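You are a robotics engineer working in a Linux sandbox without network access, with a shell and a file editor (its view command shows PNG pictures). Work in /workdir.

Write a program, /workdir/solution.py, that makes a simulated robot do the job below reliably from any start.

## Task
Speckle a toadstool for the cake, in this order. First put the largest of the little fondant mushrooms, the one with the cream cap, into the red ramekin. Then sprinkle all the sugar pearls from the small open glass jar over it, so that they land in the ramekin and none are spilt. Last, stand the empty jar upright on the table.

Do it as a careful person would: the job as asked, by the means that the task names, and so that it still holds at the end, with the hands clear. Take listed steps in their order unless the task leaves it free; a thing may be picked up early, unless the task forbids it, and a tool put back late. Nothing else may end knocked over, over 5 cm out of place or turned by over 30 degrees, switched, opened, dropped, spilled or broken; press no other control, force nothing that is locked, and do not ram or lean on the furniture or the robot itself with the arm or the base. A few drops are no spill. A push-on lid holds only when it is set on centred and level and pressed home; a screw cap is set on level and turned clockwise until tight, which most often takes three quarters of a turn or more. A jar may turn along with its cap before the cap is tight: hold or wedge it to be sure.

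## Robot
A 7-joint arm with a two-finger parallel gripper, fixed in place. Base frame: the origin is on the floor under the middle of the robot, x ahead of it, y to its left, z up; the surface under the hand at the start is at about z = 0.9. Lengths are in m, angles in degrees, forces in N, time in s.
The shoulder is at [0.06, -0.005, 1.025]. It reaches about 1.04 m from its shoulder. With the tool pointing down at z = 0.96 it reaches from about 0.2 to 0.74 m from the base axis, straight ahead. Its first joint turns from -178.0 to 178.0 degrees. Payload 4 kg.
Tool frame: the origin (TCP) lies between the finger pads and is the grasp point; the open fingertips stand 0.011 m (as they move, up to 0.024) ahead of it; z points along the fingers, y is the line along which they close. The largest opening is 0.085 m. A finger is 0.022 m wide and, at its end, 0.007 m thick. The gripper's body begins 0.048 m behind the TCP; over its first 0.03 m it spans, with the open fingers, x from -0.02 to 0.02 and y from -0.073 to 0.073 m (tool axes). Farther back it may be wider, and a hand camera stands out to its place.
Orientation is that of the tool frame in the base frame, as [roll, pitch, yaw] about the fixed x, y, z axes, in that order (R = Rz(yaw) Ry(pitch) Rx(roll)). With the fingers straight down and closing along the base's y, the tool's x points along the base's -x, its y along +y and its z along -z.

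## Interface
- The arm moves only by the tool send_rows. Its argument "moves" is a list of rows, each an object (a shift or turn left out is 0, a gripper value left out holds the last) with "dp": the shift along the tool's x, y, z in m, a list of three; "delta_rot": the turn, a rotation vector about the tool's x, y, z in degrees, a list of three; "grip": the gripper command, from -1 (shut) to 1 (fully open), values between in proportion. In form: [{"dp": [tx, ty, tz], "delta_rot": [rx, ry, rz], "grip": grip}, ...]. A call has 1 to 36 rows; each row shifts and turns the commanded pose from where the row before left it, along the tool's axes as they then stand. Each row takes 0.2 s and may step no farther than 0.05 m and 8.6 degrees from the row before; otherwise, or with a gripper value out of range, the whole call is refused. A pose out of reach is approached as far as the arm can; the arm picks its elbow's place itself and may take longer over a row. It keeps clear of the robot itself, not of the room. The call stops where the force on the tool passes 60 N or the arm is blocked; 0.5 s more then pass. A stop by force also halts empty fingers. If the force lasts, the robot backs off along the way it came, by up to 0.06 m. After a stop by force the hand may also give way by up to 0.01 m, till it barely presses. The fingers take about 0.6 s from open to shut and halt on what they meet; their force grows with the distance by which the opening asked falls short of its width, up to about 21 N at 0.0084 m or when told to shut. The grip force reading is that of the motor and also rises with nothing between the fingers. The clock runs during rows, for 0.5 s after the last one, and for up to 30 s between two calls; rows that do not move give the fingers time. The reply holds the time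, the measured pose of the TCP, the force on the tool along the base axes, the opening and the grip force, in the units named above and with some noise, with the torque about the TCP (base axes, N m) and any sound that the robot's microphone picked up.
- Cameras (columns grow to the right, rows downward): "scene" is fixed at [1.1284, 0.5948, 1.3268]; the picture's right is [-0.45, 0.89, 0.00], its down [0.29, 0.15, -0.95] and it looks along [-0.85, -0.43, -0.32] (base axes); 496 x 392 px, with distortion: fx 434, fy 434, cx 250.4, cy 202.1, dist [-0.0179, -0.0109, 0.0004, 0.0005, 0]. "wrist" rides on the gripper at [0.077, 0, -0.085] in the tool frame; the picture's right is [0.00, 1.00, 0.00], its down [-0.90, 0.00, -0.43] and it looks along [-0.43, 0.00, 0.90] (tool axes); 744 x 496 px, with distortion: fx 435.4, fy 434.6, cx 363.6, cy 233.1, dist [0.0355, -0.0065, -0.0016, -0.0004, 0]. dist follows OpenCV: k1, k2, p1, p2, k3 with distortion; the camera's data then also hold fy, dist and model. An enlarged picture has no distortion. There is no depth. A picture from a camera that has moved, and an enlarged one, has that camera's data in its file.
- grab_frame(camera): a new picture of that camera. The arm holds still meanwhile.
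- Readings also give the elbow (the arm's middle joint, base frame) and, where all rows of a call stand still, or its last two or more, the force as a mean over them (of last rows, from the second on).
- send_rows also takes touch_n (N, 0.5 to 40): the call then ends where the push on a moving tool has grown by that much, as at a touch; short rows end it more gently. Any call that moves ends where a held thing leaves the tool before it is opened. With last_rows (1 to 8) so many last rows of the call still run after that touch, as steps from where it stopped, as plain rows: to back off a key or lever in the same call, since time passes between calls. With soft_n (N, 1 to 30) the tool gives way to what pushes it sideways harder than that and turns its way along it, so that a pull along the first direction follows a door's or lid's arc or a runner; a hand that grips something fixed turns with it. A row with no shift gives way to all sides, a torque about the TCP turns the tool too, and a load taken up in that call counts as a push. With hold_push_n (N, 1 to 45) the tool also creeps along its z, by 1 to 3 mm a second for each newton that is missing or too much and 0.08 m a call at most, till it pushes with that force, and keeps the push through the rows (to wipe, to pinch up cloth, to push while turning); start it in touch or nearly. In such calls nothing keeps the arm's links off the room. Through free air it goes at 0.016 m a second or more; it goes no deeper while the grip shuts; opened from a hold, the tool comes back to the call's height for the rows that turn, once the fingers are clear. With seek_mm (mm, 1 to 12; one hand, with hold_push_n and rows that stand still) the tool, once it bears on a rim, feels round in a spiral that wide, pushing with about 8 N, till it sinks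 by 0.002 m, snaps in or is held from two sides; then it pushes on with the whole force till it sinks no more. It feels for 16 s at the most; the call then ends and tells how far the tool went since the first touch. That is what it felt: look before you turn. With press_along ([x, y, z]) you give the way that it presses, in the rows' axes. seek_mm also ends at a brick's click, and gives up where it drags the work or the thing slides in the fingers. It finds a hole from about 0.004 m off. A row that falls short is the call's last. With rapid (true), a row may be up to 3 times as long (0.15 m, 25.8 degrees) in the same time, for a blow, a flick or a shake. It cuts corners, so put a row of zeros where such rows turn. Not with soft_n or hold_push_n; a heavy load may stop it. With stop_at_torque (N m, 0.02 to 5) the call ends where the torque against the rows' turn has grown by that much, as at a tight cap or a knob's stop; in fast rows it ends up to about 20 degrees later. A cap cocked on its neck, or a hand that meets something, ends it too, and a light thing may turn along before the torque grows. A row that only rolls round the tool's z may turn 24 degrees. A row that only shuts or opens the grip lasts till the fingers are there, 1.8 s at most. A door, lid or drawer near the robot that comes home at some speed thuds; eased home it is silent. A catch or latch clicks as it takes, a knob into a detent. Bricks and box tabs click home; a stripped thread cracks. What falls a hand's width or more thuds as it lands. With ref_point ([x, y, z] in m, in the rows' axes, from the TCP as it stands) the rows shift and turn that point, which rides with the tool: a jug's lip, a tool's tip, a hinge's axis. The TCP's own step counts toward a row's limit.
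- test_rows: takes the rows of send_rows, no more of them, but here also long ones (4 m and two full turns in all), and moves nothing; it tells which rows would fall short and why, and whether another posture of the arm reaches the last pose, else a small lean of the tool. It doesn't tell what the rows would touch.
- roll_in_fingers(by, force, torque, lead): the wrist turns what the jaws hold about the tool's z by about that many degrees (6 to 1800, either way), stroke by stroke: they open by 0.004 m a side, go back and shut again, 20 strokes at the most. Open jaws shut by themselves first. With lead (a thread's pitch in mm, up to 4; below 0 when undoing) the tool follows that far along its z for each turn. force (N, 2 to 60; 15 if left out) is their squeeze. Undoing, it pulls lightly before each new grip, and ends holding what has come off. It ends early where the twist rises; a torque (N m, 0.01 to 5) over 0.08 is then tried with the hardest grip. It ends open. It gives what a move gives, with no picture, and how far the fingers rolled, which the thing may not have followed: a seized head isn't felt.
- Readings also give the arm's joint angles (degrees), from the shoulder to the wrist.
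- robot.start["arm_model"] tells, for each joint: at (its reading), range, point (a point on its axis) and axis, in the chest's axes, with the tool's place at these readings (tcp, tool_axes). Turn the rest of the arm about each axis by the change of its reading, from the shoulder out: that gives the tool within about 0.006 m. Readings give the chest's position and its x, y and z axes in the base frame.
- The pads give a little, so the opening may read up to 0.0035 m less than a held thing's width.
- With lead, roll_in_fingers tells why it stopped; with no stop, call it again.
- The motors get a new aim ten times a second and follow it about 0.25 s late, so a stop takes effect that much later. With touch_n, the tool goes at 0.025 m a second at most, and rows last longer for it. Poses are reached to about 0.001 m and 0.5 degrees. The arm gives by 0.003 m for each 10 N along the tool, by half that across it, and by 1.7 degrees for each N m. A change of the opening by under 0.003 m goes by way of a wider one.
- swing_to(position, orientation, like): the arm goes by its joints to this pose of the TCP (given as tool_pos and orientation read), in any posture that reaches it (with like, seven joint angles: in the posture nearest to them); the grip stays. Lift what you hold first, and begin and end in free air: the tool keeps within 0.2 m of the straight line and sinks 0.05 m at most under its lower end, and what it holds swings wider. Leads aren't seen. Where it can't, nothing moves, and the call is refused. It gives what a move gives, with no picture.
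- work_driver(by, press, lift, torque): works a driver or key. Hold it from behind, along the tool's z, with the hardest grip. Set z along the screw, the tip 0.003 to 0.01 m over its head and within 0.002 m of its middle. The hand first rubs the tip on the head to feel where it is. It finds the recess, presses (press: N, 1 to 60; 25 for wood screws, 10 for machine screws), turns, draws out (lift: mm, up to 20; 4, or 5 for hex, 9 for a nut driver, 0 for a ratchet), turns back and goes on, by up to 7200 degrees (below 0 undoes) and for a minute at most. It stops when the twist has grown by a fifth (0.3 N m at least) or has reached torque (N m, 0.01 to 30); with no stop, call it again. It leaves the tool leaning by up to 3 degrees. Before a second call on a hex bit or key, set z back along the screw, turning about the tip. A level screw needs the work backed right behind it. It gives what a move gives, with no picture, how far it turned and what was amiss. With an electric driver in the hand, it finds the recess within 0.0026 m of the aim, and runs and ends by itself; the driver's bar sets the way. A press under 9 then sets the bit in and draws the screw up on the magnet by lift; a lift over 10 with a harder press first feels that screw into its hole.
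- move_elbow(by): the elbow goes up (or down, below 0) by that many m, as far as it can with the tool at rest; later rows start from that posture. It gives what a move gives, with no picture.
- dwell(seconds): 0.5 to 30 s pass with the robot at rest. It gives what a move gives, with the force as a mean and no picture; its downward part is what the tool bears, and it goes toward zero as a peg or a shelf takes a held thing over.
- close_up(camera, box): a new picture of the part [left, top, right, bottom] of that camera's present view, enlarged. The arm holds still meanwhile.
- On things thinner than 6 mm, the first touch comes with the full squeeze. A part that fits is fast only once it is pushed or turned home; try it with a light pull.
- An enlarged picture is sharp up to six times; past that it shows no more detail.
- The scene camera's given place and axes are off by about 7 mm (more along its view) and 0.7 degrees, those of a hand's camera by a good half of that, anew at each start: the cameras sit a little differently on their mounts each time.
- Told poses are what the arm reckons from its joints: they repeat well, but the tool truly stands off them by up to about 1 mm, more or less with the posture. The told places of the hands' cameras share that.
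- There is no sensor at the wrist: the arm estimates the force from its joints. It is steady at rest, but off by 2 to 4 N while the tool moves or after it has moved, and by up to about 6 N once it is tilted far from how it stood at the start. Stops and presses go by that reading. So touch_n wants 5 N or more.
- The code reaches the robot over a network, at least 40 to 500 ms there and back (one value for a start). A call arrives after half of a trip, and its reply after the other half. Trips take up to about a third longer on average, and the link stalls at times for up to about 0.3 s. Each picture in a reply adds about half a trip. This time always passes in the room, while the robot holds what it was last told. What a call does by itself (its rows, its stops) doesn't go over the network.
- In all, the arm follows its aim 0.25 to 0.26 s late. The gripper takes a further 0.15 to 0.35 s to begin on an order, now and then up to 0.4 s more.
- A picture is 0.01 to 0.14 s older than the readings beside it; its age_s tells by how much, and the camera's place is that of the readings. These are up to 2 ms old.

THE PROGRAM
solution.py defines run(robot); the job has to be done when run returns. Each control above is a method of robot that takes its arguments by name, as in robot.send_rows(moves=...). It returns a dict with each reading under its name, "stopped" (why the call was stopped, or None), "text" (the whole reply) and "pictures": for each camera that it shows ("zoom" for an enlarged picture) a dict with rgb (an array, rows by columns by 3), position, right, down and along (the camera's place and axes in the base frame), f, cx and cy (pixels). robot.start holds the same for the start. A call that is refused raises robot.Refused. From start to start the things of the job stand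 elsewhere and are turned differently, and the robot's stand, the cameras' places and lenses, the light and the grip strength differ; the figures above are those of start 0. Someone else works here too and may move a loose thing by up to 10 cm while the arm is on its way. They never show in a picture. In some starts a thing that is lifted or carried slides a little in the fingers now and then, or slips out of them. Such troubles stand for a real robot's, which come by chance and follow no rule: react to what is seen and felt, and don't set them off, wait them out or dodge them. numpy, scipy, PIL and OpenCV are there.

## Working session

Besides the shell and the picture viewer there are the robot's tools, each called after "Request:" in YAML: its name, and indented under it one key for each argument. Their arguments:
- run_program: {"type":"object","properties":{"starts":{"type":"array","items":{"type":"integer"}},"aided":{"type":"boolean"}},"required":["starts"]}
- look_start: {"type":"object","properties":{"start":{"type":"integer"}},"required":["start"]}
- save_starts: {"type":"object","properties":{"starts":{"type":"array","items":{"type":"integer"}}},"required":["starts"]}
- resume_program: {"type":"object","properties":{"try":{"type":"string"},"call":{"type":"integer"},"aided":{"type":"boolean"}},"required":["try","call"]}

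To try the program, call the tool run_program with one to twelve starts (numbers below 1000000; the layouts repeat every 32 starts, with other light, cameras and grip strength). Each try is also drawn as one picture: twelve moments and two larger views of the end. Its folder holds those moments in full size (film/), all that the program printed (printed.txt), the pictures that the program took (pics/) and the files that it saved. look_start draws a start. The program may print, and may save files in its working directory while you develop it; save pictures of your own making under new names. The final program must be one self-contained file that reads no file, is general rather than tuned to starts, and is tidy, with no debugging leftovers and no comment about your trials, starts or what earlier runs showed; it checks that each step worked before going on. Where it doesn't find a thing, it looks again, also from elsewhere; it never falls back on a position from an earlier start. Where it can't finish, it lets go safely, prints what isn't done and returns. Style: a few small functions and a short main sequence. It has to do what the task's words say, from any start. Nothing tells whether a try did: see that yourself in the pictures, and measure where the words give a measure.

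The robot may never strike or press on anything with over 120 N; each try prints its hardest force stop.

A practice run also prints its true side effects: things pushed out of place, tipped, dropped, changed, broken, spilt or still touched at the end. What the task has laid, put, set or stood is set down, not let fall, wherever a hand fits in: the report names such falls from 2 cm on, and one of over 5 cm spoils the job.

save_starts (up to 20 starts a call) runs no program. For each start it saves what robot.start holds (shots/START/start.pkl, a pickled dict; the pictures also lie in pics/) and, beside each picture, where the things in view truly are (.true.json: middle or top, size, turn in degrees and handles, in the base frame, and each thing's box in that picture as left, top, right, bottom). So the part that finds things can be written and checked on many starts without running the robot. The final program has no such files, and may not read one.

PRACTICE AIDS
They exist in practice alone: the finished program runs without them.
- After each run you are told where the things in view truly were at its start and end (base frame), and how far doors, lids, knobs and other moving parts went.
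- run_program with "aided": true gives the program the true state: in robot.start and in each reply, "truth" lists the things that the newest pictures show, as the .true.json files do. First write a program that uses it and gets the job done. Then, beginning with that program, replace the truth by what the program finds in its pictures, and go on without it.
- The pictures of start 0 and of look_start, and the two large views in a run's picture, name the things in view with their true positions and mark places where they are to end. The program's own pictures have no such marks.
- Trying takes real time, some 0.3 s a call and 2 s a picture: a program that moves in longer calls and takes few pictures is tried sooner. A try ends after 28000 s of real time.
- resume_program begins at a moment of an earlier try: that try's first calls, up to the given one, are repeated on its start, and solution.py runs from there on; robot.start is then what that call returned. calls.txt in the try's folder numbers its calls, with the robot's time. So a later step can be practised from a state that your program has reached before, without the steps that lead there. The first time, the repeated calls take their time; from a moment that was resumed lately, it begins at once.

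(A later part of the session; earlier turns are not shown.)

```bash
cd /workdir && grep "locate\|TROUBLE" runs/069_*/trace.txt | cut -c1-220 | head -120
```

```text
runs/069_start10/trace.txt:  > locate the ramekin n12 score 0.70 [0.522  0.3405 0.9   ] yaw None err [1.  3.5]
runs/069_start10/trace.txt:  > locate the mushroom n12 score 0.70 [ 0.5085 -0.04    0.9   ] yaw 27 err [2.5 4. ]
runs/069_start10/trace.txt:  > locate the mushroom n1 score 0.89 [ 0.5075 -0.04    0.9   ] yaw 27 err [1.5 4. ]
runs/069_start10/trace.txt:  > locate the jar of pearls n12 score 0.74 [0.516 0.093 0.9  ] yaw None err [2. 2.]
runs/069_start10/trace.txt:  > locate the ramekin n1 score 0.67 [0.521 0.341 0.9  ] yaw None err [0. 4.]
runs/069_start10/trace.txt:  > locate the ramekin n1 score 0.52 [0.521  0.3405 0.9   ] yaw None err [0.  3.5]
runs/069_start10/trace.txt:  > locate the ramekin n1 score 0.80 [0.521  0.3405 0.9   ] yaw None err [0.  3.5]
runs/069_start10/trace.txt:  > locate the mushroom n1 score 0.50 [0.519 0.34  0.908] yaw 36 err [-1.  3.]
runs/069_start10/trace.txt:  > locate the ramekin n12 score 0.72 [0.522 0.34  0.9  ] yaw None err [1. 3.]
runs/069_start10/trace.txt:  > locate the jar of pearls n12 score 0.74 [0.516 0.093 0.9  ] yaw None err [2. 2.]
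runs/069_start10/trace.txt:  > locate the ramekin n16 score 0.74 [0.522  0.3405 0.9   ] yaw None err [1.  3.5]
runs/069_start10/trace.txt:  > locate the jar of pearls n16 score 0.74 [0.515  0.0935 0.9   ] yaw None err [1.  2.5]
runs/069_start10/trace.txt:  > locate the jar of pearls n1 score 0.85 [0.517 0.095 0.9  ] yaw None err [3. 4.]
runs/069_start10/trace.txt:  > locate the jar of pearls n1 score 0.85 [0.516 0.094 0.9  ] yaw None err [2. 3.]
runs/069_start10/trace.txt:  > locate the jar of pearls n1 score 0.84 [0.515  0.0935 0.9   ] yaw None err [1.  2.5]
runs/069_start10/trace.txt:  > locate the ramekin n1 score 0.53 [0.5215 0.3425 0.9   ] yaw None err [0.5 5.5]
runs/069_start10/trace.txt:  > locate the ramekin n1 score 0.59 [0.521  0.3415 0.9   ] yaw None err [0.  4.5]
runs/069_start10/trace.txt:  > locate the ramekin n1 score 0.42 [0.521 0.341 0.9  ] yaw None err [0. 4.]
runs/069_start10/trace.txt:  > locate the ramekin n1 score 0.39 [0.5205 0.339  0.9   ] yaw None err [-0.5  2. ]
runs/069_start1043/trace.txt:  > locate the ramekin n12 score 0.61 [0.574  0.3425 0.9   ] yaw None err [-2.   0.5]
runs/069_start1043/trace.txt:  > locate the mushroom n12 score 0.74 [0.54   0.0635 0.9   ] yaw 27 err [-2.   1.5]
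runs/069_start1043/trace.txt:  > locate the mushroom n1 score 0.90 [0.539  0.0625 0.9   ] yaw 27 err [-3.   0.5]
runs/069_start1043/trace.txt:  > locate the jar of pearls n12 score 0.73 [0.345  0.0165 0.9   ] yaw None err [-1.   0.5]
runs/069_start1043/trace.txt:  > locate the ramekin n1 score 0.50 [0.5735 0.3415 0.9   ] yaw None err [-2.5 -0.5]
runs/069_start1043/trace.txt:  > locate the ramekin n1 score 0.80 [0.5735 0.3415 0.9   ] yaw None err [-2.5 -0.5]
runs/069_start1043/trace.txt:  > locate the mushroom n1 score 0.56 [0.5735 0.3405 0.908 ] yaw 33 err [-2.5 -0.5]
runs/069_start1043/trace.txt:  > locate the ramekin n12 score 0.61 [0.574  0.3425 0.9   ] yaw None err [-2.   0.5]
runs/069_start1043/trace.txt:  > locate the jar of pearls n12 score 0.73 [0.345 0.017 0.9  ] yaw None err [-1.  1.]
runs/069_start1043/trace.txt:  > locate the ramekin n16 score 0.76 [0.5735 0.3425 0.9   ] yaw None err [-2.5  0.5]
runs/069_start1043/trace.txt:  > locate the jar of pearls n16 score 0.76 [0.345  0.0155 0.9   ] yaw None err [-1.  -0.5]
runs/069_start1043/trace.txt:  > locate the jar of pearls n1 score 0.88 [0.344 0.015 0.9  ] yaw None err [-2. -1.]
runs/069_start1043/trace.txt:  > locate the jar of pearls n1 score 0.87 [0.344  0.0145 0.9   ] yaw None err [-2.  -1.5]
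runs/069_start1043/trace.txt:  > locate the jar of pearls n1 score 0.86 [0.3445 0.0155 0.9   ] yaw None err [-1.5 -0.5]
runs/069_start1043/trace.txt:  > locate the ramekin n1 score 0.48 [0.5725 0.342  0.9   ] yaw None err [-3.5  0. ]
runs/069_start1043/trace.txt:  > locate the ramekin n1 score 0.53 [0.573 0.342 0.9  ] yaw None err [-3.  0.]
runs/069_start1043/trace.txt:  > locate the ramekin n1 score 0.38 [0.5735 0.341  0.9   ] yaw None err [-2.5 -1. ]
runs/069_start1043/trace.txt:  > locate the ramekin n1 score 0.43 [0.5745 0.3415 0.9   ] yaw None err [-1.5 -0.5]
runs/069_start1046/trace.txt:  > locate the ramekin n12 score 0.67 [0.67  0.424 0.9  ] yaw None err [1. 0.]
runs/069_start1046/trace.txt:  > locate the mushroom n12 score 0.65 [0.5075 0.097  0.9   ] yaw 30 err [ 1.5 -1. ]
runs/069_start1046/trace.txt:  > locate the mushroom n1 score 0.78 [0.507  0.0965 0.9   ] yaw 27 err [ 1.  -1.5]
runs/069_start1046/trace.txt:  > locate the jar of pearls n12 score 0.70 [0.271  0.0895 0.9   ] yaw None err [1.  0.5]
runs/069_start1046/trace.txt:  > locate the ramekin n1 score 0.51 [0.6695 0.4225 0.9   ] yaw None err [ 0.5 -1.5]
runs/069_start1046/trace.txt:  > locate the ramekin n1 score 0.84 [0.67  0.423 0.9  ] yaw None err [ 1. -1.]
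runs/069_start1046/trace.txt:  > locate the mushroom n1 score 0.61 [0.6725 0.4215 0.908 ] yaw 33 err [ 1.5 -0.5]
runs/069_start1046/trace.txt:  > locate the ramekin n12 score 0.68 [0.6695 0.4235 0.9   ] yaw None err [ 0.5 -0.5]
runs/069_start1046/trace.txt:  > locate the jar of pearls n12 score 0.70 [0.271  0.0895 0.9   ] yaw None err [1.  0.5]
runs/069_start1046/trace.txt:  > locate the ramekin n13 score 0.73 [0.67   0.4235 0.9   ] yaw None err [ 1.  -0.5]
runs/069_start1046/trace.txt:  > locate the jar of pearls n13 score 0.69 [0.271  0.0885 0.9   ] yaw None err [ 1.  -0.5]
runs/069_start1046/trace.txt:  > locate the jar of pearls n1 score 0.83 [0.2715 0.0885 0.9   ] yaw None err [ 1.5 -0.5]
runs/069_start1046/trace.txt:  > locate the jar of pearls n1 score 0.82 [0.272 0.089 0.9  ] yaw None err [2. 0.]
runs/069_start1046/trace.txt:  > locate the jar of pearls n1 score 0.79 [0.272  0.0895 0.9   ] yaw None err [2.  0.5]
runs/069_start1046/trace.txt:  > locate the ramekin n1 score 0.49 [0.67   0.4255 0.9   ] yaw None err [1.  1.5]
runs/069_start1046/trace.txt:  > locate the ramekin n1 score 0.56 [0.67  0.425 0.9  ] yaw None err [1. 1.]
runs/069_start1046/trace.txt:  > locate the ramekin n1 score 0.59 [0.6695 0.4245 0.9   ] yaw None err [0.5 0.5]
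runs/069_start1046/trace.txt:  > locate the jar of pearls n1 score 0.79 [0.7271 0.3405 0.9   ] yaw None err [ 1.1 -1.5]
runs/069_start1046/trace.txt:  > locate the jar of pearls n1 score 0.79 [0.7266 0.3405 0.9   ] yaw None err [ 0.6 -1.5]
runs/069_start1046/trace.txt:  > locate the jar of pearls n1 score 0.79 [0.7271 0.341  0.9   ] yaw None err [ 1.1 -1. ]
runs/069_start1046/trace.txt:  > locate the ramekin n1 score 0.42 [0.6695 0.4235 0.9   ] yaw None err [ 0.5 -0.5]
runs/069_start1046/trace.txt:  > locate the ramekin n1 score 0.46 [0.6705 0.423  0.9   ] yaw None err [ 1.5 -1. ]
runs/069_start1049/trace.txt:  > locate the ramekin n12 score 0.67 [0.5285 0.344  0.9   ] yaw None err [-1.5  0. ]
runs/069_start1049/trace.txt:  > locate the mushroom n12 score 0.75 [ 0.5415 -0.009   0.9   ] yaw 27 err [-0.5 -0. ]
runs/069_start1049/trace.txt:  > locate the mushroom n1 score 0.88 [ 0.5405 -0.009   0.9   ] yaw 27 err [-1.5 -0. ]
runs/069_start1049/trace.txt:  > locate the jar of pearls n12 score 0.79 [0.56   0.1445 0.9   ] yaw None err [-1.  -0.5]
runs/069_start1049/trace.txt:  > locate the ramekin n1 score 0.69 [0.528 0.344 0.9  ] yaw None err [-2.  0.]
runs/069_start1049/trace.txt:  > locate the ramekin n1 score 0.05 [0.5045 0.364  0.9   ] yaw None err [-110.5   -6. ]
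runs/069_start1049/trace.txt:  > locate the ramekin n4 score 0.74 [0.618 0.371 0.9  ] yaw None err [-1.  0.]
runs/069_start1049/trace.txt:  > locate the ramekin n1 score 0.69 [0.618 0.371 0.9  ] yaw None err [-1.  0.]
runs/069_start1049/trace.txt:  > locate the ramekin n1 score 0.54 [0.618 0.371 0.9  ] yaw None err [-1.  0.]
runs/069_start1049/trace.txt:  > locate the ramekin n1 score 0.83 [0.618 0.371 0.9  ] yaw None err [-1.  0.]
runs/069_start1049/trace.txt:  > locate the mushroom n1 score 0.52 [0.618  0.3695 0.908 ] yaw 36 err [-2.   0.5]
runs/069_start1049/trace.txt:  > locate the ramekin n12 score 0.62 [0.6175 0.3705 0.9   ] yaw None err [-1.5 -0.5]
runs/069_start1049/trace.txt:  > locate the jar of pearls n12 score 0.79 [0.5595 0.1445 0.9   ] yaw None err [-1.5 -0.5]
runs/069_start1049/trace.txt:  > locate the ramekin n14 score 0.73 [0.6175 0.3705 0.9   ] yaw None err [-1.5 -0.5]
runs/069_start1049/trace.txt:  > locate the jar of pearls n14 score 0.81 [0.5595 0.145  0.9   ] yaw None err [-1.5  0. ]
runs/069_start1049/trace.txt:  > locate the jar of pearls n1 score 0.86 [0.559 0.143 0.9  ] yaw None err [-2. -2.]
runs/069_start1049/trace.txt:  > locate the jar of pearls n1 score 0.86 [0.559  0.1435 0.9   ] yaw None err [-2.  -1.5]
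runs/069_start1049/trace.txt:  > locate the jar of pearls n1 score 0.84 [0.559  0.1435 0.9   ] yaw None err [-2.  -1.5]
runs/069_start1049/trace.txt:  > locate the ramekin n1 score 0.51 [0.6175 0.372  0.9   ] yaw None err [-1.5  1. ]
runs/069_start1049/trace.txt:  > locate the ramekin n1 score 0.56 [0.6165 0.3715 0.9   ] yaw None err [-2.5  0.5]
runs/069_start1049/trace.txt:  > locate the ramekin n1 score 0.42 [0.6175 0.3705 0.9   ] yaw None err [-1.5 -0.5]
```

```bash
cd /workdir && cp main.py solution.py && cp main.py main_v4.py && md5sum main.py solution.py && sed -n 285,440p main.py
```

```text
47c1b33544e2a6da10d9920ce0a79c5d  main.py
47c1b33544e2a6da10d9920ce0a79c5d  solution.py

def widened(image, radius):
    return cv2.dilate(np.float32(image), disc(round(radius / MAP_CELL)))


def depth_cues(view):
    """Per pixel: whether it is deep blue, whether it lies on an edge, its fine detail, and that squared."""
    shades = blur(view.logs, 1.1) @ np.float32([[0.33, 0.33, 0.33], [1.5, 0, -1.5]]).T
    steps = cv2.morphologyEx(shades, cv2.MORPH_GRADIENT, disc(3))
    detail = blur(view.grey, 1) - blur(view.grey, 4)
    detail /= np.sqrt(blur(detail ** 2, 4) + 0.02 ** 2)
    return np.dstack([view.tints()[..., 2] < -0.4, steps.max(axis=2) > 0.1, detail, detail ** 2])


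def clutter_heights(views, points):
    """Space is empty where plain table shows through it, or well above where the views agree.

    The blue tools have too little detail for that; they fill all space that every view sees as blue.
    """
    cues, levels = [depth_cues(v) for v in views], np.arange(0, 0.05, 0.003)
    (tools, filled), agreement = np.zeros((2, *points.shape[:2]), np.float32), []
    for level in levels:
        blue, edge, detail, squared, count = overlay(views, cues, points + level * UP)
        tools[blue > 0.78] = level
        filled[(edge > 0.78) | (count < 1)] = level
        agreement.append(blur((count * detail ** 2 - squared) / np.maximum(count - 1, 1), 0.006 / MAP_CELL))
    outline = np.where(count > 1.5, levels[np.argmax(agreement, axis=0)], levels[-1])
    return np.maximum(tools, cv2.medianBlur(np.float32(np.minimum(filled, 1.5 * outline + 0.003)), 5))


class Ground:
    """A map of how high things stand, and of where there is room for jar and hand on the bare table."""

    def __init__(self, views, jar, ramekin):
        self.points = grid((jar + ramekin) / 2, apart(jar, ramekin) / 2 + 0.2, MAP_CELL)
        height = clutter_heights(views, self.points)
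        height[(apart(self.points, jar) < 0.05) | (apart(self.points, ramekin) < 0.065)] = 0
        height[apart(self.points, ramekin) < RAMEKIN_RADIUS] = RAMEKIN_HEIGHT
        self.below = widened(height, JAR_RADIUS + 0.007)
        covered = abs(overlay(views, [v.tints()[..., 2] for v in views], self.points)[0]) > 0.1
        crowded = widened(covered, JAR_RADIUS + 0.008) + widened(height > 0.025, 0.078) + (self.below > 0.004)
        self.room = (crowded == 0) & (abs(apart(self.points) - 0.5) < 0.27)

    def cell(self, spot):
        return int(apart(self.points, spot).argmin())

    def room_near(self, spot, otherwise):
        return min(self.points[self.room], key=lambda at: apart(at, spot), default=otherwise)

    def retreat(self, start, home, ramekin):
        """The way home, cut short at the first free place to which the ramekin cannot have been moved."""
        way = self.route(start, home)
        free = (i for i, at in enumerate(way) if self.room.flat[self.cell(at)] and apart(at, ramekin) > 0.2)
        return way[:next(free, len(way)) + 1]

    def route(self, start, goal):
        """Places for the jar's base, a finger's width apart, along the way that lets it stay lowest."""
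        cells = cheapest_path(1 + (blur(self.below, 3) / 0.012) ** 2, self.cell(start), self.cell(goal))
        spots = ndimage.uniform_filter1d(self.points.reshape(-1, 3)[cells], 7, axis=0, mode="nearest")
        lift = np.maximum(self.below.flat[cells] + 0.01, CARRY_HEIGHT)
        steps = np.arange(len(cells))
        lift = (lift - 0.0035 * np.maximum(abs(steps - steps[:, None]) - 3, 0)).max(axis=1)
        spots[0], spots[-1] = start, goal
        return list((spots + lift[:, None] * UP)[np.r_[steps[:-1:5], -1]])


def cheapest_path(cost, start, goal):
    index = np.arange(cost.size).reshape(cost.shape)
    links = [(index[:-1], index[1:], 1), (index[:, :-1], index[:, 1:], 1),
             (index[:-1, :-1], index[1:, 1:], 1.41), (index[:-1, 1:], index[1:, :-1], 1.41)]
    graph = sum(sparse.csr_matrix(((length * (cost.flat[a] + cost.flat[b])).ravel(), (a.ravel(), b.ravel())),
                                  (cost.size, cost.size)) for a, b, length in links)
    toward_goal = sparse.csgraph.dijkstra(graph, False, goal, return_predecessors=True)[1]
    path = [start]
    while path[-1] != goal:
        path.append(toward_goal[path[-1]])
    return path


# ---------------------------------------------------------------- the arm

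class Arm:
    def __init__(self, robot):
        self.robot, self.now, self.camera = robot, robot.start, Camera()

    @property
    def pose(self):
        return (np.array(self.now["tool_pos"]),
                Rotation.from_euler("xyz", self.now["orientation"], degrees=True).as_matrix())

    def go(self, *poses, step=0.04, turn=8, **options):
        """Move through the poses; tell why the arm stopped early, if it did."""
        rows = rows_through([self.pose, *poses], step, turn)
        for first in range(0, len(rows), 36):
            self.now = self.robot.send_rows(moves=rows[first:first + 36], **options)
            if self.now["stopped"]:
                return self.now["stopped"]
        return None

    def reach(self, *poses, **options):
        """Move through the poses and insist on arriving."""
        stopped = self.go(*poses, **options)
        if stopped or np.linalg.norm(self.pose[0] - poses[-1][0]) > 0.008:
            raise Trouble(stopped or "the arm does not reach that far")

    def swing(self, pose, like):
        angles = Rotation.from_matrix(pose[1]).as_euler("xyz", degrees=True)
        try:
            self.now = self.robot.swing_to(position=pose[0].tolist(), orientation=angles.tolist(),
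                                           like=[float(angle) for angle in like])
        except self.robot.Refused:
            self.go(pose)

    def grip(self, width):
        self.now = self.robot.send_rows(moves=[{"grip": float(np.clip(2 * width / 0.085 - 1, -1, 1))}])

    def wait(self, seconds):
        self.now = self.robot.dwell(seconds=seconds)

    def back_off(self, distance):
        position, axes = self.pose
        self.go((position - distance * axes[:, 2], axes), step=0.02)

    def rise(self):
        """Get well above everything on the table."""
        position, axes = self.pose
        if position[2] < TABLE + 0.2:
            inward = SHOULDER + min(apart(position), 0.6) * unit(bearing(position))
            self.go((position + 0.04 * UP, axes), (inward + 0.25 * UP, axes))

    def look(self):
        picture = self.robot.grab_frame(camera="wrist")["pictures"]["wrist"]
        return View(picture, self.camera, self.now["opening"])

    def look_from(self, eye, dip):
        self.rise()
        self.swing(camera_pose(eye, dip), [bearing(eye), 10, 0, 90, 0, 60, 0])
        return self.look()

    def sweep(self, radii, middle, spread, spacing):
        """Pictures from arcs above the table, to either side of the bearing `middle`."""
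        views = []
        for ring, radius in enumerate(radii):
            count = round(1.8 + radius * np.radians(2 * spread) / spacing)
            for azimuth in middle + np.linspace(spread, -spread, count)[::(-1) ** ring]:
                eye = SHOULDER + radius * unit(azimuth) + 0.38 * UP
                dip = np.interp(radius, [0.25, 0.5, 0.63], [98, 92, 78])
                if views:
                    self.go(camera_pose(eye, dip), step=0.048)
                views.append(self.look() if views else self.look_from(eye, dip))
        return views

    def survey(self, attempt):
        """Look over the table; later attempts sweep wider, from other places."""
        return self.sweep(np.linspace(0.25, 0.63, 3 + min(attempt, 1)), 0, 45 + 10 * min(attempt, 3), 0.35)
```

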